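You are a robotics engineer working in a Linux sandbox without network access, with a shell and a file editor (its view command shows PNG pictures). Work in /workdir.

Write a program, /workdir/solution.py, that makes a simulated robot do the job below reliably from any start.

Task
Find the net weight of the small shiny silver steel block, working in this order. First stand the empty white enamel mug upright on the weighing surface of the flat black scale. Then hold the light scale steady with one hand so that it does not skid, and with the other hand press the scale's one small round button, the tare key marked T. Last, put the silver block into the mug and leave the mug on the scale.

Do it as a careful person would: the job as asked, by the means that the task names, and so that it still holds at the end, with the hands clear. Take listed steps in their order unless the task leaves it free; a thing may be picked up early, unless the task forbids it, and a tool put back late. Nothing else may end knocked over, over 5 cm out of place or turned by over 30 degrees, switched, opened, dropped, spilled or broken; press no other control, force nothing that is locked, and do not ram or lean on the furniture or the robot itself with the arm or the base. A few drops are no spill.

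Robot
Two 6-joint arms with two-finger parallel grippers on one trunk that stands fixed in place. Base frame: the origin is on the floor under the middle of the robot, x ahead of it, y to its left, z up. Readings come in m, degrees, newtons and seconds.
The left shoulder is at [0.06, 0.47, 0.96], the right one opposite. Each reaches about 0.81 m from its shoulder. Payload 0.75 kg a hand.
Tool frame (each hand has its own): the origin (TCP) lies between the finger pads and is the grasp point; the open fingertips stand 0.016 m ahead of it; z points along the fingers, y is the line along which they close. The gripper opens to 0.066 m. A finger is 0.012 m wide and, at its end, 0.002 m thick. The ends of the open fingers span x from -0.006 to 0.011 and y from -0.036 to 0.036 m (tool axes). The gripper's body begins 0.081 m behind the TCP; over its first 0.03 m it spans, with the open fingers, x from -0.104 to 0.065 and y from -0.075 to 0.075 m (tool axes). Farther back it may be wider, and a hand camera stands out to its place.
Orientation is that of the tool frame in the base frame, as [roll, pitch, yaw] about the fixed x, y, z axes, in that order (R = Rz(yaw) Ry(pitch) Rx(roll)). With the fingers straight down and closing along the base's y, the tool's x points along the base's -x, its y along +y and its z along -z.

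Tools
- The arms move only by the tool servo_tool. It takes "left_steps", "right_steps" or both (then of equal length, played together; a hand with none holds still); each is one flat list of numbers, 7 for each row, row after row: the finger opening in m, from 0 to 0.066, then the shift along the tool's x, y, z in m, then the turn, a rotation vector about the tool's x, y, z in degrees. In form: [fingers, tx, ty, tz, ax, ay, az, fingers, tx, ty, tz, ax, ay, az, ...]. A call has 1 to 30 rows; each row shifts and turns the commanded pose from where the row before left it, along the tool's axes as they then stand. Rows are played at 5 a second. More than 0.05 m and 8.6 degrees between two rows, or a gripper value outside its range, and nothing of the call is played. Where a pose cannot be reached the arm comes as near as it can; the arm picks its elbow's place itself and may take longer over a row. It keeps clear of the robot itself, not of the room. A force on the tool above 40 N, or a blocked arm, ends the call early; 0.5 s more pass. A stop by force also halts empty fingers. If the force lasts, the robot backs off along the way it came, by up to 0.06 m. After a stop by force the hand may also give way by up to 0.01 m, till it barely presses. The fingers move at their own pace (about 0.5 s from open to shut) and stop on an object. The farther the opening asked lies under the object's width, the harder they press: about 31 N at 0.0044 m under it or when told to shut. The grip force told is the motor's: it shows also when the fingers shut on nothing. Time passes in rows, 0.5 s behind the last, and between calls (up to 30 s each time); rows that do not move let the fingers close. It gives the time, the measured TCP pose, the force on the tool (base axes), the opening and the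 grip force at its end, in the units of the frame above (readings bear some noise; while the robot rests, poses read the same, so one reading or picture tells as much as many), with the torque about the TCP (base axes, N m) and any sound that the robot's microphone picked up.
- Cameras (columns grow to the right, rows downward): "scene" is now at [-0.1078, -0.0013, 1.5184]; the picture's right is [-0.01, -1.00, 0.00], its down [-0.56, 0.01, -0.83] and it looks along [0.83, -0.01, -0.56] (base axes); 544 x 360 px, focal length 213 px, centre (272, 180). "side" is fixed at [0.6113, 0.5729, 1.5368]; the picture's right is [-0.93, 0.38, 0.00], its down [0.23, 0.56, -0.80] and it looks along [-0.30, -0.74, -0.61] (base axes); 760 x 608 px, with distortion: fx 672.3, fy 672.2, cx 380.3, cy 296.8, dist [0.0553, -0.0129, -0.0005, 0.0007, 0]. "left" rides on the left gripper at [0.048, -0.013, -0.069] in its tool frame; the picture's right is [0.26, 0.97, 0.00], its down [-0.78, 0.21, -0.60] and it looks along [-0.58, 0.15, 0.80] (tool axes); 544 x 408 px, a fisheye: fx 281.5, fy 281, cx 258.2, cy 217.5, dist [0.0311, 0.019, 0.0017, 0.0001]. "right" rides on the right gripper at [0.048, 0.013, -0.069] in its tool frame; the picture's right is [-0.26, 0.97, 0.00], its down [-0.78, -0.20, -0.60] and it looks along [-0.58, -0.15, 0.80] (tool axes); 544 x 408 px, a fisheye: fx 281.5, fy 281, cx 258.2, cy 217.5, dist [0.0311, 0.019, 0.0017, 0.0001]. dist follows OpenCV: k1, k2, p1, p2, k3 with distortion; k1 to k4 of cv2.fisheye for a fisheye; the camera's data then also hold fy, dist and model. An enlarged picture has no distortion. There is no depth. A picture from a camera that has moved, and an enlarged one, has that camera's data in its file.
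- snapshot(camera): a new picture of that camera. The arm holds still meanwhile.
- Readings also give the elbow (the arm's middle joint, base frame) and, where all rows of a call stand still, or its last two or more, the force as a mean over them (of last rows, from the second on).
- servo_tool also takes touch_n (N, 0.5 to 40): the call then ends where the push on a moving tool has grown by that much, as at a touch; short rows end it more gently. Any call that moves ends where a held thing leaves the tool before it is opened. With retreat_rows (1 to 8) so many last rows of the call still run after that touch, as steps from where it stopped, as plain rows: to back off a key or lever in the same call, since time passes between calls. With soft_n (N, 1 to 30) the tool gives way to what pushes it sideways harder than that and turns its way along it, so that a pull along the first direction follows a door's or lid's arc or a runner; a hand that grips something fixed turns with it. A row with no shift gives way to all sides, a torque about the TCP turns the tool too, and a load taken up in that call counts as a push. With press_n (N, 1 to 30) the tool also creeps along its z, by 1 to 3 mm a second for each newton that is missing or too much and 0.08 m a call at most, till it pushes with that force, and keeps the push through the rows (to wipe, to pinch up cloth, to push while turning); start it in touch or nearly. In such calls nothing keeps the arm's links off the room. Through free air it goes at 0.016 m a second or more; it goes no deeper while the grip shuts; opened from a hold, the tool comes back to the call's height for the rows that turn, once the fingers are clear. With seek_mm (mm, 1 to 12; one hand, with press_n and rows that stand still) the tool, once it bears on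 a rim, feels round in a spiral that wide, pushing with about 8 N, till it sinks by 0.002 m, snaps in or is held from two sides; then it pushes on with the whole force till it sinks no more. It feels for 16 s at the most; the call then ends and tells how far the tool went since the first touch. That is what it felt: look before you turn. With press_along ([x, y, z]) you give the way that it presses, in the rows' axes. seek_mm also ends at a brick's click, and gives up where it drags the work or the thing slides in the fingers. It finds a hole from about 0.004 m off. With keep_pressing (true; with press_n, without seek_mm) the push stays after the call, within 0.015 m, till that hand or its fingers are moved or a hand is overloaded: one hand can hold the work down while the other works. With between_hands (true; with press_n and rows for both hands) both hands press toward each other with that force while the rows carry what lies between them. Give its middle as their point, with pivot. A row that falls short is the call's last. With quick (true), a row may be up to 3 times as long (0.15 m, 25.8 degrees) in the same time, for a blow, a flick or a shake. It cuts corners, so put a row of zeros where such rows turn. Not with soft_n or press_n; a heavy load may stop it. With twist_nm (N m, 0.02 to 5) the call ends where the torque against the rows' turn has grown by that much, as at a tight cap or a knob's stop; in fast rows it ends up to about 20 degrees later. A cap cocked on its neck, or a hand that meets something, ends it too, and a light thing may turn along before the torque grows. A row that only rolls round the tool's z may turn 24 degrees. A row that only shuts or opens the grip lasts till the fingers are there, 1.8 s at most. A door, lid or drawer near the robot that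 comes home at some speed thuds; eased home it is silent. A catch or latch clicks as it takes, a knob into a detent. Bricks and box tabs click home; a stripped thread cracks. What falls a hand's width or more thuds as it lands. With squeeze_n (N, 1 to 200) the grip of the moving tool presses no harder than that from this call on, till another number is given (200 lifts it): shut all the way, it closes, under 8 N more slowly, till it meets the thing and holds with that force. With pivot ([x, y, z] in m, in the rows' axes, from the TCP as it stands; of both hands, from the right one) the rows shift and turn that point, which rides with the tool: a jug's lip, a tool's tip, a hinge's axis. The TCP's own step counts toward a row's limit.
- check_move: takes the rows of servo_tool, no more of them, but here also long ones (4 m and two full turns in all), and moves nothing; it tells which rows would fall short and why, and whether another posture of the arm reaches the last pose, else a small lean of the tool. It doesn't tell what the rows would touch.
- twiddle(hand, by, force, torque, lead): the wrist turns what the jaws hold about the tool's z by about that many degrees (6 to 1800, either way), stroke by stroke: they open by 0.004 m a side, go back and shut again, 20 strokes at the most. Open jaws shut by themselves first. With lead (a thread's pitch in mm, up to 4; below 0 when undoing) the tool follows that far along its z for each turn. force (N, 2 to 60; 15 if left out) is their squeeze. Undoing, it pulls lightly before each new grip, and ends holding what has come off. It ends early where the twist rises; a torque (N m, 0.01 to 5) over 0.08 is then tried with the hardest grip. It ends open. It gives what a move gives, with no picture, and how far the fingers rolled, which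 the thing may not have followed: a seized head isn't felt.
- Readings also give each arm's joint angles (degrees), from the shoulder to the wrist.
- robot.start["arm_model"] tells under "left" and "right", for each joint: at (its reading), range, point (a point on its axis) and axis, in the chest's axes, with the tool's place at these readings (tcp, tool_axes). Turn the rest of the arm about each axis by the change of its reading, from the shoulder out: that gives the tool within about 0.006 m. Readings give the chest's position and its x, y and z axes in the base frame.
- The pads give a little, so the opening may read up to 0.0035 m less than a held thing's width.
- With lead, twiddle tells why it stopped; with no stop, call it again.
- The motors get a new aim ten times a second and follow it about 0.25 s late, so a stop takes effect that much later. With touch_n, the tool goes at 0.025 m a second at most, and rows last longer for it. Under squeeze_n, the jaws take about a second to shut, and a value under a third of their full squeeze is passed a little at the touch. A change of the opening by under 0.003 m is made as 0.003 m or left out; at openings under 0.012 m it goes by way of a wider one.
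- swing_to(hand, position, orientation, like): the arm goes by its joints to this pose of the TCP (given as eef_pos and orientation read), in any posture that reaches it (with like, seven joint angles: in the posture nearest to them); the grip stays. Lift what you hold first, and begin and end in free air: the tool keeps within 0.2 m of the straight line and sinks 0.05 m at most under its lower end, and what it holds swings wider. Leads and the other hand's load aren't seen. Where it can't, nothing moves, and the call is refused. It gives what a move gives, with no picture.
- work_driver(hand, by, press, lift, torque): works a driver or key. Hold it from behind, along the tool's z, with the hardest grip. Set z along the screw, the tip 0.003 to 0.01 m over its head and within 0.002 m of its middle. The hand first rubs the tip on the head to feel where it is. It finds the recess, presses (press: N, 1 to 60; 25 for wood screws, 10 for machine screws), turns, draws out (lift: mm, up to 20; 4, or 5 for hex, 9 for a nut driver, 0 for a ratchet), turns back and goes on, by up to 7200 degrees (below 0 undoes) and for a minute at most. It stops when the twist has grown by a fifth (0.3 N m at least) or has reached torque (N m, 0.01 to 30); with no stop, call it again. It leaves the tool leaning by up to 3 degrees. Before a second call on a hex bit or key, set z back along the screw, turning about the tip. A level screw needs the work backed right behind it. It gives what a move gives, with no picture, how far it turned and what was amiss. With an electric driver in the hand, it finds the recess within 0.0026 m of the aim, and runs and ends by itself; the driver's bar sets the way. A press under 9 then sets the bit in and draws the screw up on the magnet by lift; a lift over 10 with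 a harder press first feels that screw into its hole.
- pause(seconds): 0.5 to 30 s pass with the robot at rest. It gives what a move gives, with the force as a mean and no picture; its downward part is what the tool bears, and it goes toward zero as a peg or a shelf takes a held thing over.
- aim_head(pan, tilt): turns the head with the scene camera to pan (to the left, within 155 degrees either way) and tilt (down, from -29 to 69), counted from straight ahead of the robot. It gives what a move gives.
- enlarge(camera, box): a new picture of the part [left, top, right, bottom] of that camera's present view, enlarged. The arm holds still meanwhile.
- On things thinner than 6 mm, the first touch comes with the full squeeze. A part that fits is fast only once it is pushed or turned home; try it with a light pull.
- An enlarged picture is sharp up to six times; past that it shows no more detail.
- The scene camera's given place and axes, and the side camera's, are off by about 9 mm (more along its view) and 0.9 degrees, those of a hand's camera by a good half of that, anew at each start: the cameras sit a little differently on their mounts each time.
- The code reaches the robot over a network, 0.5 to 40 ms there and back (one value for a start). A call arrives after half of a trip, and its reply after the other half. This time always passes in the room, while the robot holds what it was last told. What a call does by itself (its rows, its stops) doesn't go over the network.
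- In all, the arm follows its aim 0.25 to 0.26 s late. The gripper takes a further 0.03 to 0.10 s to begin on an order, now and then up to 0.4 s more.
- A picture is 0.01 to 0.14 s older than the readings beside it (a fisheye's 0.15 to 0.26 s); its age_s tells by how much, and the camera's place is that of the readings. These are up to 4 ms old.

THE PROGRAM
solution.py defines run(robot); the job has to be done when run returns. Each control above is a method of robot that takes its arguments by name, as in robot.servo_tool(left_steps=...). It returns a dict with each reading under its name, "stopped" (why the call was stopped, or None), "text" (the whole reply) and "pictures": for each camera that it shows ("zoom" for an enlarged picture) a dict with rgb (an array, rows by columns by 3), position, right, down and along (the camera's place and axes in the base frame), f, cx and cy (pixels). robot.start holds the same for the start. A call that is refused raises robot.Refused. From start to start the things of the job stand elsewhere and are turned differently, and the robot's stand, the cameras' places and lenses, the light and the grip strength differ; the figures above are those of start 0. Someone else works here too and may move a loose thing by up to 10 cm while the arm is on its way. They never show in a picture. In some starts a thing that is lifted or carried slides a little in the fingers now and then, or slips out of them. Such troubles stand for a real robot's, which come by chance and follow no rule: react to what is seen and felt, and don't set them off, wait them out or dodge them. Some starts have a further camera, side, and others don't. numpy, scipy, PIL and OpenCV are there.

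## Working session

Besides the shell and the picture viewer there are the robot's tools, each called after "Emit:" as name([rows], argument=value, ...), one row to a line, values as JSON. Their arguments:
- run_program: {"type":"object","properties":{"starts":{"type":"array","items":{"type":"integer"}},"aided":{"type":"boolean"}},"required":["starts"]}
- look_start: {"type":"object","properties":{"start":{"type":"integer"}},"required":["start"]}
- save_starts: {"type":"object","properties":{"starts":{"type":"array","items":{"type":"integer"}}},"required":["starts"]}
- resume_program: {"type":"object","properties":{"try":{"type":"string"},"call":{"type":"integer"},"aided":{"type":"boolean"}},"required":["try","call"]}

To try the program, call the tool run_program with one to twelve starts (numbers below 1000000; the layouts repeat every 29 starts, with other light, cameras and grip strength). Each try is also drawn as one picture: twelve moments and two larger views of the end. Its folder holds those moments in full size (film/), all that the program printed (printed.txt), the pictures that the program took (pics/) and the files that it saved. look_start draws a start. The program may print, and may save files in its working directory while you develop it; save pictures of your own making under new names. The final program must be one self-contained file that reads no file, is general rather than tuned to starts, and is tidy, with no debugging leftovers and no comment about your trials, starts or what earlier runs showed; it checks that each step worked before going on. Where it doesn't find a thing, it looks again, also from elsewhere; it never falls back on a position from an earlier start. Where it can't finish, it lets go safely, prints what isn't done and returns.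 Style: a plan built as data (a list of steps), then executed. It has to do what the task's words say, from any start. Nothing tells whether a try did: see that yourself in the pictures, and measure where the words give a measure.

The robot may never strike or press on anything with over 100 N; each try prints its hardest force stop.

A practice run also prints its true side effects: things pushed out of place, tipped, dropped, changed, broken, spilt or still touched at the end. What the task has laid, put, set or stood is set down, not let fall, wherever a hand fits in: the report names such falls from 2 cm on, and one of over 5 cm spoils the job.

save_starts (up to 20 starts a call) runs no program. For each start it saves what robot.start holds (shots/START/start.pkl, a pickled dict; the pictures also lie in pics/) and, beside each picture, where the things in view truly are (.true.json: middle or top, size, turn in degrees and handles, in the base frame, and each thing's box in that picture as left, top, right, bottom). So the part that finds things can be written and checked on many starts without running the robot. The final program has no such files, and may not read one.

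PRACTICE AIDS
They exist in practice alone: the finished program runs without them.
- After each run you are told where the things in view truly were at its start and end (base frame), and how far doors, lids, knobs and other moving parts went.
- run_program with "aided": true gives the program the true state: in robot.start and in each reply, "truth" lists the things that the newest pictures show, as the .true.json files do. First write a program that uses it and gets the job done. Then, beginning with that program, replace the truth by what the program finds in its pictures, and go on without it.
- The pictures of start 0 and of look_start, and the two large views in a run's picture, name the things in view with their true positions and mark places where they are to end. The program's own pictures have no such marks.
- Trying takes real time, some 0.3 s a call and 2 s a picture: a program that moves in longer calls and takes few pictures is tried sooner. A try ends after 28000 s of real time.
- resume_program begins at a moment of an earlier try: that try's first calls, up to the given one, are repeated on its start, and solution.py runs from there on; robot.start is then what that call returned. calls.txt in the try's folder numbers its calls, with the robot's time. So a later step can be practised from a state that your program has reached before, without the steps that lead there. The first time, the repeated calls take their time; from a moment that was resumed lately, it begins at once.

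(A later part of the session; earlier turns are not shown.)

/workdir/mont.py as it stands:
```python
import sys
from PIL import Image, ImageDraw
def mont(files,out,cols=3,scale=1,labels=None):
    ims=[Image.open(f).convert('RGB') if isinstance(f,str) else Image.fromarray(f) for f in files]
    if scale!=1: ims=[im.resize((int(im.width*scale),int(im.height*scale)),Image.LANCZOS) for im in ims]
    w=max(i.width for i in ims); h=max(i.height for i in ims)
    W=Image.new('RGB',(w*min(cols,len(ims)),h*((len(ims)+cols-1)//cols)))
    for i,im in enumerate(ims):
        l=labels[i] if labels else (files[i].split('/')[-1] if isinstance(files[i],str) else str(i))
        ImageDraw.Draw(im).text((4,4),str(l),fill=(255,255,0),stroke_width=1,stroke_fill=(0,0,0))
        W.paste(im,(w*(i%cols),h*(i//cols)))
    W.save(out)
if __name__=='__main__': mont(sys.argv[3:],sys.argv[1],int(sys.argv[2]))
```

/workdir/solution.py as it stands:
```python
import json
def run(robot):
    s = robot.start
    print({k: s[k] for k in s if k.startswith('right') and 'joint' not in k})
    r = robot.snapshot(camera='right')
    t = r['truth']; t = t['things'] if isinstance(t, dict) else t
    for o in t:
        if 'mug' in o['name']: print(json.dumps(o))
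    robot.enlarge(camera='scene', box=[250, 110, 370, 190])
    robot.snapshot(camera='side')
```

Emit:
resume_program(try="055_start1091", call=26, aided=true)

```text
start 1091: the program ran to its end; ended at 42 s after 3 calls; force stops 0; side effects: shopmug is still touched; picture: runs/056_start1091/film.png
truly, at the start (base frame, m): enamel mug middle [0.441, -0.182, 0.94], turned -120.0 degrees; parts scale pan top [0.539, 0.027, 0.918], turned 155.0 degrees; parts scale middle [0.547, 0.043, 0.909], turned 155.0 degrees; parts scale tare button middle [0.534, 0.144, 0.919], slid to -0.0 (shut 0.0, open 0.002); steel spacer block middle [0.373, 0.083, 0.907], turned -39.0 degrees; dial gauge plunger middle [0.6, -0.34, 1.054], slid to -0.0 (shut 0.0, open 0.03); tinned lug on a board middle [0.45, -0.42, 0.911], turned -90.0 degrees
truly, at the end (base frame, m): enamel mug middle [0.383, -0.115, 0.955], turned -61.0 degrees; parts scale pan top [0.539, 0.027, 0.918], turned 155.0 degrees; parts scale middle [0.547, 0.043, 0.909], turned 155.0 degrees; hydraulic shop press middle [-2.13, -0.52, 0.765], turned 90.0 degrees; parts scale tare button middle [0.534, 0.144, 0.919], slid to -0.0 (shut 0.0, open 0.002); steel spacer block middle [0.373, 0.083, 0.907], turned -39.0 degrees; powder coated bracket middle [0.39, 0.5, 0.917], turned 100.0 degrees; dial gauge plunger middle [0.6, -0.34, 1.054], slid to -0.0 (shut 0.0, open 0.03); screwdriver drawer middle [0.526, -0.253, 0.765], slid to -0.0 (shut 0.0, open 0.328); soldering iron lead middle [0.674, -0.194, 0.906]; tinned lug on a board middle [0.45, -0.42, 0.911], turned -90.0 degrees; gummed carburetor middle [0.47, 0.6, 0.926], turned 105.0 degrees; dial gauge stand middle [0.613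, -0.34, 0.995], turned -90.0 degrees; solder spool middle [0.55, -0.453, 0.914], turned -90.0 degrees; paint shaker switch middle [0.704, 0.06, 0.929], turned to -0.0 degrees (shut 0.0, open 50.0); finishing rag middle [0.583, 0.314, 0.902], its own corners [[0.663, 0.278, 0.901], [0.659, 0.278, 0.903], [0.51, 0.281, 0.901], [0.507, 0.284, 0.901]], 55% lying open
truly, parts that move: parts scale tare button slides from 0 (shut) to 2 (open) mm: -0 at the start, -0 to -0 on the way, -0 at the end; dial gauge plunger slides from 0 (shut) to 30 (open) mm: -0 at the start, -0 to -0 on the way, -0 at the end; paint shaker switch turns from 0 (shut) to 50 (open) degrees: -0 at the start, -0 to -0 on the way, -0 at the end; screwdriver drawer slides from 0 (shut) to 328 (open) mm: -0 at the start, -0 to -0 on the way, -0 at the end; paint shaker cradle turns from -40 (shut) to 40 (open) degrees: -40 at the start, -40 to -40 on the way, -40 at the end; soldering station dial turns from 0 (shut) to 200 (open) degrees: 0 at the start, 0 to 0 on the way, 0 at the end
{'right_eef_pos': [0.3669, -0.1081, 1.0202], 'right_orientation': [-177.8, -2.3, -41.1], 'right_wrist_force': [9.4, 7.9, 20.2], 'right_torque': [-0.34, 0.35, -0.05], 'right_width': 0.0018, 'right_gripper_force': 33.0, 'right_elbow': [0.166, -0.3411, 1.2159]}
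{"name": "enamel mug", "centre": [0.383, -0.114, 0.955], "size": [0.118, 0.086, 0.08], "yaw": -61.0, "tilt": 31, "foot_top_z": [0.888, 1.022], "handles": [[0.413, -0.159, 0.976]]}
```

View /tmp/a.png

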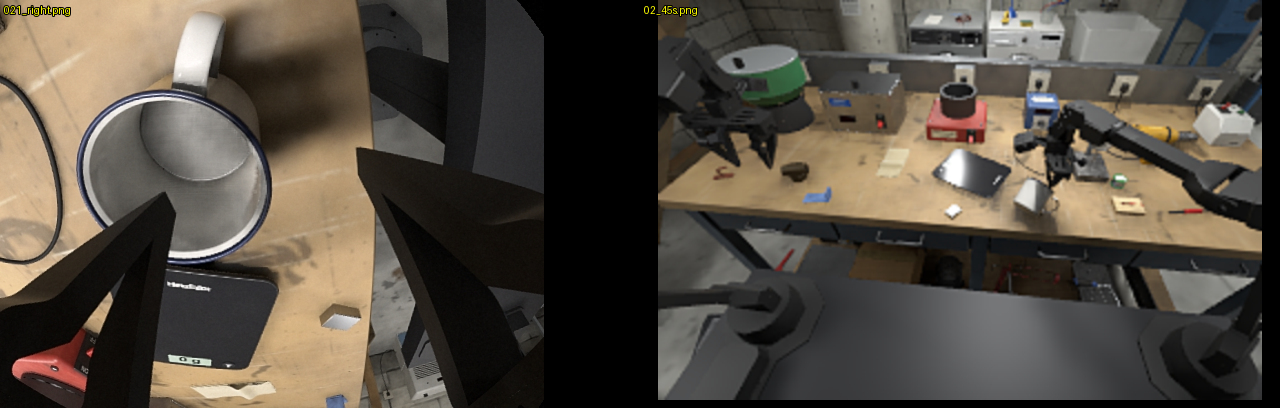

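```bash
cd /workdir && ls runs/056_start1091/pics | grep png | tr '\n' ' '; P=runs/056_start1091/pics; python3 mont.py /tmp/a.png 2 $(ls $P/*right.png | tail -1) $(ls $P/*zoom.png | tail -1); grep -l "not well in the fingers" runs/*/printed.txt | tr '\n' ' '; echo; grep -H "mug on the scale: the .* held thing left" runs/*/printed.txt | cut -c1-110
```

```text
034_right.png 035_zoom.png 036_side.png runs/025_start150/printed.txt runs/026_start176/printed.txt runs/028_start195/printed.txt runs/038_start1033/printed.txt runs/041_start1047/printed.txt runs/046_start1059/printed.txt runs/048_start1049/printed.txt runs/055_start1091/printed.txt 
runs/026_start176/printed.txt:Trying to stand the mug on the scale: the right arm was stopped: stopped in row 
runs/034_start1014/printed.txt:Trying to stand the mug on the scale: the left arm was stopped: stopped in row 
runs/039_start1033/printed.txt:Trying to stand the mug on the scale: the right arm was stopped: stopped in row
runs/041_start1042/printed.txt:Trying to stand the mug on the scale: the left arm was stopped: stopped in row 
runs/041_start1047/printed.txt:Trying to stand the mug on the scale: the right arm was stopped: stopped in row
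runs/044_start1055/printed.txt:Trying to stand the mug on the scale: the left arm was stopped: stopped in row 
runs/053_start1072/printed.txt:Trying to stand the mug on the scale: the left arm was stopped: stopped in row 
runs/055_start1091/printed.txt:Trying to stand the mug on the scale: the right arm was stopped: stopped in row
```

View /tmp/a.png

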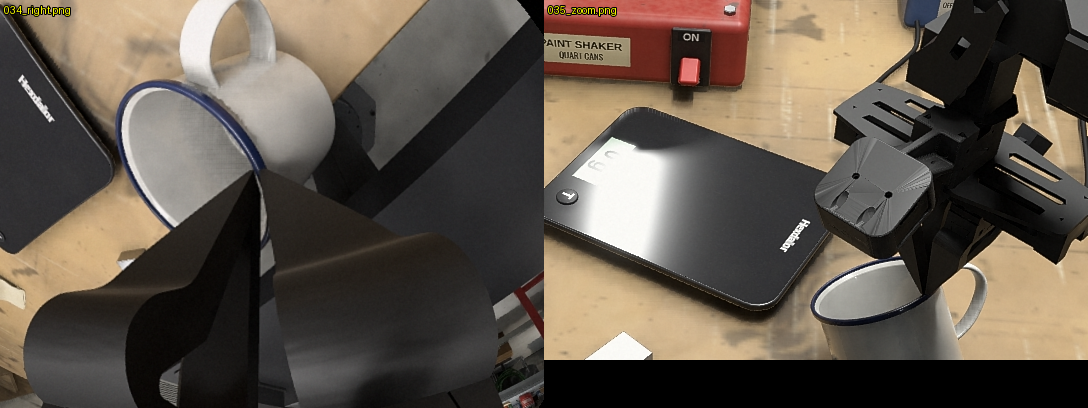

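Emit:
resume_program(try="055_start1091", call=28, aided=true)

```text
start 1091: the program ran to its end; ended at 45 s after 3 calls; force stops 0; side effects: shopmug tipped; shopmug is still touched; picture: runs/057_start1091/film.png
truly, at the start (base frame, m): enamel mug middle [0.441, -0.182, 0.94], turned -120.0 degrees; parts scale pan top [0.539, 0.027, 0.918], turned 155.0 degrees; parts scale middle [0.547, 0.043, 0.909], turned 155.0 degrees; parts scale tare button middle [0.534, 0.144, 0.919], slid to -0.0 (shut 0.0, open 0.002); steel spacer block middle [0.373, 0.083, 0.907], turned -39.0 degrees; dial gauge plunger middle [0.6, -0.34, 1.054], slid to -0.0 (shut 0.0, open 0.03); tinned lug on a board middle [0.45, -0.42, 0.911], turned -90.0 degrees
truly, at the end (base frame, m): enamel mug middle [0.404, -0.148, 0.949], turned -111.0 degrees; parts scale pan top [0.539, 0.027, 0.918], turned 155.0 degrees; parts scale middle [0.547, 0.043, 0.909], turned 155.0 degrees; parts scale tare button middle [0.534, 0.144, 0.919], slid to -0.0 (shut 0.0, open 0.002); steel spacer block middle [0.373, 0.083, 0.907], turned -39.0 degrees; dial gauge plunger middle [0.6, -0.34, 1.054], slid to -0.0 (shut 0.0, open 0.03); tinned lug on a board middle [0.45, -0.42, 0.911], turned -90.0 degrees; dial gauge stand middle [0.613, -0.34, 0.995], turned -90.0 degrees; soldering iron lead middle [0.674, -0.194, 0.906]; powder coated bracket middle [0.39, 0.5, 0.917], turned 100.0 degrees; screwdriver drawer middle [0.526, -0.253, 0.765], slid to -0.0 (shut 0.0, open 0.328); solder spool middle [0.55, -0.453, 0.914], turned -90.0 degrees; gummed carburetor middle [0.47, 0.6, 0.926], turned 105.0 degrees; paint shaker switch middle [0.704, 0.06, 0.929],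 turned to -0.0 degrees (shut 0.0, open 50.0); soldering station dial middle [0.828, -0.2, 0.934], turned to 0.0 degrees (shut 0.0, open 200.0); soldering iron middle [0.853, -0.295, 0.941], turned 0.0 degrees
truly, parts that move: parts scale tare button slides from 0 (shut) to 2 (open) mm: -0 at the start, -0 to -0 on the way, -0 at the end; dial gauge plunger slides from 0 (shut) to 30 (open) mm: -0 at the start, -0 to -0 on the way, -0 at the end; screwdriver drawer slides from 0 (shut) to 328 (open) mm: -0 at the start, -0 to -0 on the way, -0 at the end; paint shaker switch turns from 0 (shut) to 50 (open) degrees: -0 at the start, -0 to -0 on the way, -0 at the end; soldering station dial turns from 0 (shut) to 200 (open) degrees: 0 at the start, 0 to 0 on the way, 0 at the end
{'right_eef_pos': [0.4088, -0.1662, 1.014], 'right_orientation': [-177.7, -0.8, -94.2], 'right_wrist_force': [5.5, 5.1, 3.7], 'right_torque': [-0.01, -0.03, 0.03], 'right_width': 0.001, 'right_gripper_force': 33.0, 'right_elbow': [0.178, -0.3641, 1.2209]}
{"name": "enamel mug", "centre": [0.404, -0.148, 0.949], "size": [0.118, 0.086, 0.08], "yaw": -111.0, "tilt": 58, "foot_top_z": [0.875, 1.023], "handles": [[0.393, -0.203, 0.936]]}
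```

```bash
cd /workdir && cat mk && wc -l src/*.py lib.py solution.py && cat src/p4_job.py
```

```text
#!/bin/bash
cd /workdir; cat src/p[0-9]_*.py > lib.py
if [ "$1" = final ]; then cp lib.py solution.py; else cat lib.py dev.py $2 > solution.py; fi
python3 -c "import solution" && wc -l lib.py
   444 src/p1_vision.py
   322 src/p2_arm.py
   363 src/p3_bench.py
   542 src/p4_job.py
  1671 lib.py
    10 solution.py
  3352 total


# --------------------------------------------------------------------------------------------- job

HEAD_AIMS = ((5, 46), (-20, 50), (30, 50))
SEARCH_SPOTS = BENCH_Z * UP + [[0.42, 0.1, 0], [0.6, 0.15, 0], [0.45, 0.3, 0], [0.42, -0.12, 0], [0.58, -0.12, 0]]
SCALE_HOVER = 0.12
LIGHT_SQUEEZE = 2
AROUND_KEY = [0 * UP, *0.01 * ray(np.array([0, 120, 240, 60, 180, 300]) * DEG)]  # tried in turn until it clicks
FAIR_SIGHT = 35  # so many points of the mug's rim rule out a chance match

Load = namedtuple("Load", "name arm move origin")
# A hand's look; its spot counts from the scale, as the cameras disagree about where things are.
Look = namedtuple("Look", "spot camera seen")


class Job:
    """The steps of the job, and the looking and handling that they are made of."""

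    def __init__(self, robot):
        self.robot, self.bench = robot, Bench()
        self.arms = [Arm(robot, side) for side in SHOULDERS]
        self.head_aim = self.overview = self.load = self.awkward = self.net_weight = None
        self.head_error, self.surveyed, self.looks, self.unreadable_from = Pose(), {}, [], []
        self.scale_checked = self.tared = self.block_lifted = self.block_released = False

    # Looking with the head.

    def turn_head(self, aim):
        if aim != self.head_aim:
            self.robot.aim_head(pan=aim[0], tilt=aim[1])
            self.head_aim, self.overview = aim, self.robot.snapshot(camera="scene")["pictures"]["scene"]

    def head_view(self, points):
        """An enlarged picture from the head that takes in the points."""
        pixels = View(self.overview, self.head_error * camera_of(self.overview)).project(points)
        full = np.array(self.overview["rgb"].shape[1::-1])
        half = full / 2 * np.clip((np.ptp(pixels, axis=0) / full).max(), 1 / 6, 1)
        middle = np.clip((pixels.min(axis=0) + pixels.max(axis=0)) / 2, half, full - half)
        box = np.concatenate([middle - half, middle + half]).tolist()
        picture = self.robot.enlarge(camera="scene", box=box)["pictures"]["zoom"]
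        return View(picture, self.head_error * camera_of(picture))

    def survey(self):
        """Finds the scale, the mug, the clutter and the block afresh, with the arms out of the way."""
        self.stand_back()
        self.head_error, self.surveyed = Pose(), {}
        for aim in HEAD_AIMS:
            self.turn_head(aim)
            view = self.head_view(WORK_MIDDLE + box_points([-0.2, -0.36, 0], [0.27, 0.36, 0]))
            if self.find_scale(view, WORK_MIDDLE, WORK_SPAN):
                self.head_error = view.camera * camera_of(view.lens).inverse()
                self.surveyed["scale"] = self.bench.poses["scale"].p
                break
        else:
            self.search("scale", self.find_scale)
        if not self.find_mug(view, WORK_MIDDLE, WORK_SPAN):
            self.search("mug", self.find_mug)
        elif self.surveyed:
            self.surveyed["mug"] = self.bench.poses["mug"].p
        self.bench.map_clutter(self.bench.masked(view, "scale", "mug"))
        self.find_block_on_bench(view, WORK_MIDDLE, WORK_SPAN)

    def find_scale(self, view, middle, span):
        """Also sets the view's camera right by the scale lying level."""
        found = locate(view, SCALE, middle + UP * SCALE_SIZE[2], span, rise=0.015, lean=0.01)
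        if found:
            seen = self.bench.right_way_round(view, found.pose)
            self.bench.poses["scale"] = level([*seen.p[:2], BENCH_Z + SCALE_SIZE[2]], seen.yaw)
            view.camera = self.bench.poses["scale"] * seen.inverse() * view.camera
        return bool(found)

    def find_mug(self, view, middle, span):
        """Seeks the mug on the scale, then on the bench, and then leaning near where it last was."""
        bench, known = self.bench, self.bench.poses.get("mug")
        upright = (locate(view, MUG, np.array([*middle[:2], ground + MUG_HEIGHT]), span, allowed=allowed)
                   for ground, allowed in ((bench.z + SCALE_SIZE[2], bench.on_scale), (bench.z, None)))
        leaning = (relocate(view, MUG, pose, 0.005, 0.03) for pose in (leaning_mugs(known.p, bench.z) if known else ()))
        for found in chain(upright, leaning):
            if found and found.count >= FAIR_SIGHT:
                free = fit(view, MUG.edges, found.pose, [0.02, 0.02, 0.005, 0.15, 0.15, 0.02], (4, 3, 3)).pose
                bench.poses["mug"] = with_handle(view, free if free.leans else Pose(found.pose.p), known)
                return True
        return False

    def find_block(self, view, middle, span):
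        return self.find_block_on_bench(view, middle, span) or self.find_block_on_scale(view)

    def find_block_on_bench(self, view, middle, span):
        bench = self.bench

        def allowed(places):
            return ~bench.on_scale(places) & (bench.clutter_gap(places) > 0.015)

        rest = bench.masked(view, "mug", "scale")
        return self.match_block(rest, DULL_BLOCKS, [*middle[:2], bench.z], span, allowed)

    def find_block_on_scale(self, view):
        scale, rest = self.bench.poses["scale"], self.bench.masked(view, "mug")
        rest.hide(scale(SCALE.edges[1].points))
        return self.match_block(rest, BRIGHT_BLOCKS, scale.p, (0.13, 0.13), self.bench.on_scale)

    def find_block_in_mug(self, view):
        floor = self.bench.poses["mug"].p - MUG_DEPTH * UP
        return self.match_block(view, BRIGHT_BLOCKS, floor, (0.03, 0.03), lambda places: apart(places, floor) < 0.026)

    def match_block(self, view, kinds, ground, span, allowed):
        """Seeks the block flat or on a side; a place that a hand has looked at in vain comes last."""
        def grey(places):
            return allowed(places) & (np.abs(view.at("warm", places)) < 0.16)

        self.bench.poses.pop("block", None)
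        best = np.inf
        for kind in kinds:
            found = locate(view, kind, ground + UP * kind.size[2], span, allowed=grey)
            if found and found.share > 0.8 and not self.is_phantom(found.pose.p):
                doubt = len(self.poor_places(found.pose.p)) - found.share
                if doubt < best:
                    best, self.bench.kinds["block"] = doubt, kind
                    self.bench.poses["block"] = level(found.pose.p, found.pose.yaw)
        return best < np.inf

    def check_stayed(self, name):
        """Looks past the arms and the load whether someone has moved a thing since the survey."""
        if name in self.surveyed:
            view = self.head_view(self.surveyed[name] + 0.2 * CORNERS)
            outlines = [points for arm in self.arms if not arm.parked for points in arm.shape(arm.pose, arm.width)]
            for points in outlines + self.load_outlines():
                view.hide(points + self.surveyed["scale"] - self.bench.poses["scale"].p)
            self.check_place(view, name, self.surveyed[name])

    def check_place(self, view, name, known):
        found = locate(view, self.bench.kinds[name], known, (0.11, 0.11))
        if found and found.count >= FAIR_SIGHT and apart(found.pose.p, known) > 0.022:
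            raise Setback(f"the {name} has been moved")

    def weigh(self):
        """The grams that the display shows to the head or else to a hand; None if neither can read it."""
        bench, display = self.bench, self.bench.poses["scale"](SCALE_DISPLAY)
        arm = self.nearest_arm(display)

        def read(view):
            return read_display(bench.masked(view, "mug"), bench.poses["scale"]) if view else None

        grams = read(self.head_view(display + box_points(-0.04, [0.04] * 3)))
        for _ in range(3):
            if grams is not None or not self.look_from_above(arm, display, 0.17, self.unreadable_from):
                break
            grams = read(self.measure(arm, "scale"))
            if grams is None:
                self.unreadable_from.append(arm.camera.p)
        return grams

    # Looking with a hand.

    def looks_at(self, target):
        return [look for look in self.looks if apart(self.bench.poses["scale"].p + look.spot, target) < 0.025]

    def poor_places(self, target):
        """The places from which a camera has looked at this spot in vain."""
        return [look.camera for look in self.looks_at(target) if not look.seen]

    def is_phantom(self, target):
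        """A hand has looked at this spot thrice, and never seen anything there."""
        return len(self.looks_at(target)) == len(self.poor_places(target)) >= 3

    def look_from_above(self, arm, target, distance, shunned=()):
        """Brings the hand's camera over the target; tells whether the arm reaches a place for that."""
        pose = plan_view(self.bench, arm, target, distance, shunned)
        if pose:
            arm.travel(pose, WIDE)
        return bool(pose)

    def views_over(self, spots):
        for spot in spots:
            arm = self.nearest_arm(spot)
            self.stand_back(but=arm)
            if self.look_from_above(arm, spot, 0.25):
                yield arm.view(), spot

    def search(self, name, find):
        """Looks for a thing from above, spot by spot."""
        if not any(find(view, spot, (0.16, 0.16)) for view, spot in self.views_over(SEARCH_SPOTS)):
            raise Setback(f"the {name} was not found")

    def measure(self, arm, name):
        """Measures the scale, if it shows, and the named thing with the hand's camera; returns the view or None."""
        view, other = arm.view(), self.other(arm)
        outlines = [] if other.parked else map(other.pose, (*finger_points(other.width), HAND_BODIES[other.side]))
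        for points in (*outlines, *self.load_outlines()):
            view.hide(points)
        scale_seen = self.measure_scale(arm, view, name == "scale")
        seen = scale_seen if name == "scale" else self.measure_thing(view, name, scale_seen)
        self.looks.append(Look(self.bench.poses[name].p - self.bench.poses["scale"].p, arm.camera.p, seen))
        return view if seen else None

    def measure_thing(self, view, name, scale_seen):
        bench = self.bench
        known, kind, rise = bench.poses[name], bench.kinds[name], 0.004
        if scale_seen and not known.leans:
            known = level([*known.p[:2], bench.ground(known.p) + kind.size[2]], known.yaw)
            rise = 0.001 + 0.01 * apart(known.p, bench.poses["scale"].p)
        found = relocate(view, kind, known, rise, 0.003)
        if found:
            bench.poses[name] = Pose(found.pose.p, known.R) if name == "mug" else level(found.pose.p, found.pose.yaw)
        return bool(found)

    def measure_scale(self, arm, view, needed):
        """The scale lies level, so a good sight of it also tells how the hand truly leans."""
        bench, known = self.bench, self.bench.poses["scale"]
        clear = bench.masked(view, "mug")
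        bench.hide_overhang(clear)
        found = relocate(clear, SCALE, known, 0.004, arm.lean_doubt())
        if found and found.count > 0.55 * len(SCALE.edges[0].points):
            found = fit(clear, SCALE.edges, bench.right_way_round(clear, found.pose), [0.02] * 3 + [0.1] * 3, (5, 3, 3))
            arm.learn_lean(found, found.pose.yaw + np.sin(2 * (known.yaw - found.pose.yaw)) / 2)
            found = found._replace(pose=arm.camera * view.camera.inverse() * found.pose)
            view.camera = clear.camera = arm.camera
        elif not (found and needed):
            return False
        spread = [0.01, 0.01, 0.004, 0.001, 0.001, 0.02]
        scale = fit(clear, SCALE.edges, level(found.pose.p, found.pose.yaw), spread, (8, 5, 3)).pose
        bench.shift(scale.p - known.p)
        bench.poses["scale"] = level(scale.p, scale.yaw)
        return True

    def inspect(self, arm, name):
        place = self.bench.poses[name].p
        if not self.look_from_above(arm, place, 0.22 if name == "scale" else 0.17, self.poor_places(place)):
            raise Setback(f"the {arm.side} hand can't get a view of the {name}")
        view = self.measure(arm, name)
        if not view:
            raise Setback(f"the {name} is not where it was")
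        if name == "mug":
            self.bench.poses["mug"] = with_handle(view, self.bench.poses["mug"], self.bench.poses["mug"])

    def close_in(self, arm, name, relative, hover=HOVER):
        """Hovers near a pose that is given in a thing's frame, and returns that pose as measured from there."""
        arm.travel(backed_off(self.bench.poses[name] * relative, hover), None if self.load else WIDE)
        return self.measure_goal(arm, name, relative)

    def close_in_on_scale(self, arm, relative):
        """Looks first from above the mug's height, then from as low as the camera's sight is not grazing."""
        goal = self.close_in(arm, "scale", relative, SCALE_HOVER)
        hover = HOVER + max(0.115 - backed_off(relative, HOVER)(arm.mount.pose.p)[2], 0)
        if hover < SCALE_HOVER - 0.025:
            arm.nudge(backed_off(goal, hover), pace=0.02)
            goal = self.measure_goal(arm, "scale", relative)
        return goal

    def measure_goal(self, arm, name, relative):
        """If the thing was missed from here before and yet found in the same spot, the earlier measure stands."""
        known = self.bench.poses[name]
        blind = any(apart(place, arm.camera.p) < 0.025 for place in self.poor_places(known.p))
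        view = self.measure(arm, name)
        if not (view or blind):
            raise Setback(f"the {name} is not where it was")
        goal, mug = self.bench.poses[name] * relative, self.bench.poses["mug"].p
        if apart(goal.p, known(relative.p)) > 0.025:
            raise Setback(f"the {name} has been moved")
        if name == "scale" and view and angle_between(unit(view.camera.p - mug), UP) < 70 * DEG:
            self.check_place(view, "mug", mug)
        if name != "mug":
            self.check_stayed("mug")
        return goal

    # Handling.

    def pick(self, name, move):
        arm = move.arm
        goal = self.close_in(arm, name, move.grip)
        arm.grip(move.opening)
        if arm.approach(goal) > 0.005:
            raise Setback(f"the fingers met something on their way to the {name}")
        arm.grip(0)
        self.load = Load(name, arm, move, goal)
        self.check_load(slack=0.0045)
        self.load = Load(name, arm, move._replace(width=arm.width), goal)

    def check_load(self, slack=0.002):
        """A thing that tilts in the fingers, or leaves them, lets them shut farther."""
        name, arm, move, _ = self.load
        if not -slack < arm.width - move.width < 0.008:
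            raise Setback(f"the {name} is not well in the fingers")

    def load_outlines(self):
        if not self.load:
            return []
        name, arm, move, _ = self.load
        size = self.bench.kinds[name].size
        return [(arm.pose * move.grip.inverse())(box_points(-size / [2, 2, 1] - 0.004, size * [0.5, 0.5, 0] + 0.004))]

    def low_way(self, start, goal):
        """Stations that take the load from start to above the goal, a little higher than the scale."""
        name, arm, move, _ = self.load
        height = self.bench.z + 0.045 + self.bench.kinds[name].size[2]
        start, end = (pose.shifted(UP * (height - pose(move.grip.inverse().p)[2])) for pose in (start, goal))
        return [start, *arm.between(start, end, 0.02)[::-4][::-1]]

    def deliver(self):
        """Takes the load to its goal and stands it there."""
        name, arm, move, origin = self.load
        goal = self.bench.poses["scale"] * move.goal
        for station in self.low_way(origin, goal):
            arm.nudge(station, pace=0.02)
            self.check_load()
        self.check_stayed("scale")
        self.set_down(goal)
        self.bench.poses[name] = goal * move.grip.inverse()

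    def put_back(self):
        """Stands the load where it came from; the mug, which may hang askew, is kept low on the way."""
        name, arm, _, origin = self.load
        if apart(arm.pose.p, origin.p) > 0.015:
            if name == "mug":
                for station in self.low_way(arm.pose, origin):
                    arm.nudge(station, pace=0.02)
            else:
                arm.travel(backed_off(origin, 0.02), pace=0.02)
        self.set_down(origin)
        self.block_lifted = self.block_lifted and name != "block"

    def set_down(self, goal):
        arm = self.load.arm
        arm.approach(goal.shifted(-0.002 * UP), stages=(0.025, 0.015, 0))
        self.load = None
        arm.let_go()

    def choose_arm(self, name, plan, destination, bearable):
        """The arm that is to move a thing. If that is hard for both, one first brings it within the other's reach."""
        move = min((plan(self.bench, arm) for arm in self.arms), key=lambda m: m.cost)
        taker = self.nearest_arm(destination)
        giver = self.other(taker)
        cost = np.inf if name == self.awkward else move.cost
        if cost < bearable or plan_hand_over(self.bench, giver, name, taker).cost + bearable / 3 >= cost:
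            return move.arm if move.cost < np.inf else taker
        self.stand_back(but=giver)
        self.inspect(giver, "scale")
        self.inspect(giver, name)
        self.pick(name, feasible(plan_hand_over(self.bench, giver, name, taker), f"the {name} is out of reach"))
        self.deliver()
        return taker

    def fetch(self, name, plan, destination, bearable):
        """Picks a thing up by the grip that the plan for its way needs."""
        arm = self.choose_arm(name, plan, destination, bearable)
        self.stand_back(but=arm)
        self.inspect(arm, "scale")
        self.inspect(arm, name)
        move = plan(self.bench, arm)
        self.awkward = name if move.cost >= (np.inf if self.awkward == name else LAST_RESORT) else None
        if self.awkward:
            raise Setback(f"the {name} can't be brought to its place")
        self.pick(name, move)

    def other(self, arm):
        return self.arms[arm is self.arms[0]]

    def nearest_arm(self, place):
        return min(self.arms, key=lambda arm: apart(arm.shoulder, place))

    def stand_back(self, but=None):
        """Lets go of everything, with what is still held put back where it came from, and parks the arms."""
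        if self.load and self.load.arm.width > 0.0005:
            self.put_back()
        elif self.load and self.load.name == "mug":
            self.bench.poses["mug"] = self.load.arm.pose * self.load.move.grip.inverse()
        self.load = None
        for arm in self.arms:
            if arm is not but:
                if arm.squeeze != FULL_SQUEEZE or arm.width > arm.opening + 0.002:
                    arm.let_go()
                arm.park()

    # The steps.

    def scale_in_reach(self):
        return self.scale_checked or max(way_into_reach(self.bench, arm)[0] for arm in self.arms) < -0.012

    def bring_scale(self):
        """Pushes the scale a little way over if it is too far for one of the hands."""
        bench = self.bench
        arm = self.nearest_arm(bench.poses["scale"].p)
        self.inspect(arm, "scale")
        if way_into_reach(bench, self.other(arm))[0] > 0:
            push = plan_push(bench, arm, self.other(arm))
            if push.cost < np.inf:
                start = self.close_in_on_scale(arm, push.start)
                arm.grip(0)
                arm.approach(start)
                self.scale_checked = True
                for part in (0.3, 0.55, 0.8, 1, 0.6):
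                    arm.nudge(start.shifted(part * bench.poses["scale"].R @ push.way), pace=0.005)
        self.scale_checked = True

    def mug_stands(self):
        off = self.bench.poses["scale"].inverse()(self.bench.poses["mug"].p) - SCALE_PAN
        return np.abs(off[:2]).max() < 0.028

    def stand_mug(self):
        self.fetch("mug", plan_mug_to_pan, self.bench.poses["scale"](SCALE_PAN), bearable=4)
        self.tared = self.tared and self.block_lifted
        self.deliver()

    def is_tared(self):
        return self.tared

    def tare(self):
        """Each hand errs in its own way, so each goes by the place where it has itself seen the scale."""
        bench, places = self.bench, {}
        near = self.nearest_arm(bench.poses["scale"].p)
        for arm in (self.other(near), near):
            self.stand_back(but=arm)
            self.inspect(arm, "scale")
            places[arm] = bench.poses["scale"].p
        plan = min((plan_tare(bench, arm, self.other(arm)) for arm in self.arms), key=lambda p: p.cost)
        self.scale_checked = plan.cost < np.inf
        holder, presser = feasible(plan, "the two hands can't both reach the scale").holder, plan.presser
        self.stand_back(but=holder)
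        bench.shift(places[holder] - bench.poses["scale"].p)
        self.begin_hold(plan)
        bench.shift(places[presser] - bench.poses["scale"].p)
        key = self.close_in_on_scale(presser, plan.press)
        presser.grip(0)
        clicked = any(self.press_key(plan, key.shifted(aside)) for aside in AROUND_KEY)
        if plan.pinched:
            holder.grip(WIDE)
        presser.park()
        self.survey()
        grams = self.weigh()
        self.tared = clicked if grams is None else abs(grams) <= 1
        if not self.tared:
            raise Setback(f"the display shows {grams} g" if clicked else "the key did not click")

    def begin_hold(self, plan):
        """Presses the fingertips on the scale's margin, or sets the open fingers astride its corner."""
        holder = plan.holder
        hold = self.close_in_on_scale(holder, plan.hold)
        if plan.pinched:
            if holder.approach(hold) > 0.005:
                raise Setback("the fingers met something on their way to the scale's corner")
            holder.settle()
        else:
            holder.grip(0)
            if holder.approach(hold.shifted(0.005 * UP), stages=(0.02, 0.006, 0)) > 0.005:
                raise Setback("the fingers met something on their way to the scale")
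            holder.press(hold, 0.009)

    def press_key(self, plan, key):
        """Presses once where the key is taken to be, with the scale held; tells whether it clicked."""
        presser = plan.presser
        if presser.approach(key.shifted(0.01 * UP), stages=(0.018, 0.005, 0)) > 0.005:
            raise Setback("the hand met something on its way to the key")
        if plan.pinched:
            plan.holder.grip(0, LIGHT_SQUEEZE)
        self.check_hold(plan)
        clicked = presser.press(key, 0.02, until_click=True)
        presser.nudge(key.shifted(0.015 * UP))
        self.check_hold(plan)
        return clicked

    def check_hold(self, plan):
        holder = plan.holder
        holder.take(self.robot.pause(seconds=0.5))
        if not (0.02 < holder.width < WIDE - 0.003 if plan.pinched else holder.bearing_on > 0.004):
            raise Setback("the fingers don't hold the scale")

    def block_is_in(self):
        """The block weighs on the scale, and it was let go in the mug or is seen there after a slip."""
        if not self.block_lifted:
            return False
        self.net_weight = self.weigh()
        return (self.net_weight is None or self.net_weight > 50) and (self.block_released or self.block_fell_in())

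    def block_fell_in(self):
        """Seeks the block in the mug and on the scale around it, from other sides each time."""
        self.inspect(self.nearest_arm(self.bench.poses["mug"].p), "mug")
        around = 0.07 * ray(np.arange(0, 360, 90) * DEG + len(self.looks)) - MUG_HEIGHT * UP
        for view, _ in self.views_over(self.bench.poses["mug"].p + [0 * UP, *around]):
            if self.find_block_in_mug(view):
                return True
            if self.find_block_on_scale(view):
                break
        return False

    def put_block(self):
        bench, self.block_released = self.bench, False
        if "block" not in bench.poses or self.poor_places(bench.poses["block"].p):
            self.inspect(self.nearest_arm(bench.poses["scale"].p), "scale")
            self.search("block", self.find_block)
        self.fetch("block", plan_block_to_mug, bench.poses["mug"].p, bearable=12)
        _, arm, move, _ = self.load
        self.block_lifted = True
        goal = self.close_in(arm, "mug", move.goal, hover=MUG_HOVER)
        self.check_load()
        if arm.approach(goal, stages=(0.055, 0.03, 0.01, 0)) > 0.015:
            raise Setback("the block did not go into the mug")
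        self.check_load()
        self.load = None
        arm.grip(arm.width + RELEASE_PLAY)
        self.block_released = True
        arm.go(backed_off(arm.aim, 0.03), pace=0.01)


def feasible(plan, trouble):
    if plan.cost == np.inf:
        raise Setback(trouble)
    return plan


Step = namedtuple("Step", "words do done tries")

PLAN = [
    Step("have the scale within reach of both hands", Job.bring_scale, Job.scale_in_reach, 3),
    Step("stand the mug on the scale", Job.stand_mug, Job.mug_stands, 9),
    Step("hold the scale and press its tare key", Job.tare, Job.is_tared, 6),
    Step("put the block into the mug", Job.put_block, Job.block_is_in, 12),
]


def run(robot):
    """Looks at the bench, takes the first step of the plan that is not done, and looks again."""
    job, tried, left = Job(robot), Counter(), PLAN
    while left and tried[left[0]] <= left[0].tries:
        try:
            job.survey()
            left = list(dropwhile(lambda step: step.done(job), PLAN))
            if left and tried[left[0]] < left[0].tries:
                left[0].do(job)
        except (Setback, robot.Refused) as trouble:
            print(f"Trying to {left[0].words}: {trouble}")
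        tried.update(left[:1])
    try:
        job.stand_back()
    except (Setback, robot.Refused) as trouble:
        print(f"Standing back: {trouble}")
    if left:
        print("Not done:", "; ".join(step.words for step in left))
    elif job.net_weight is None:
        print("Done; the display could not be read.")
    else:
        print(f"Done; the display shows a net weight of {job.net_weight} g.")
```

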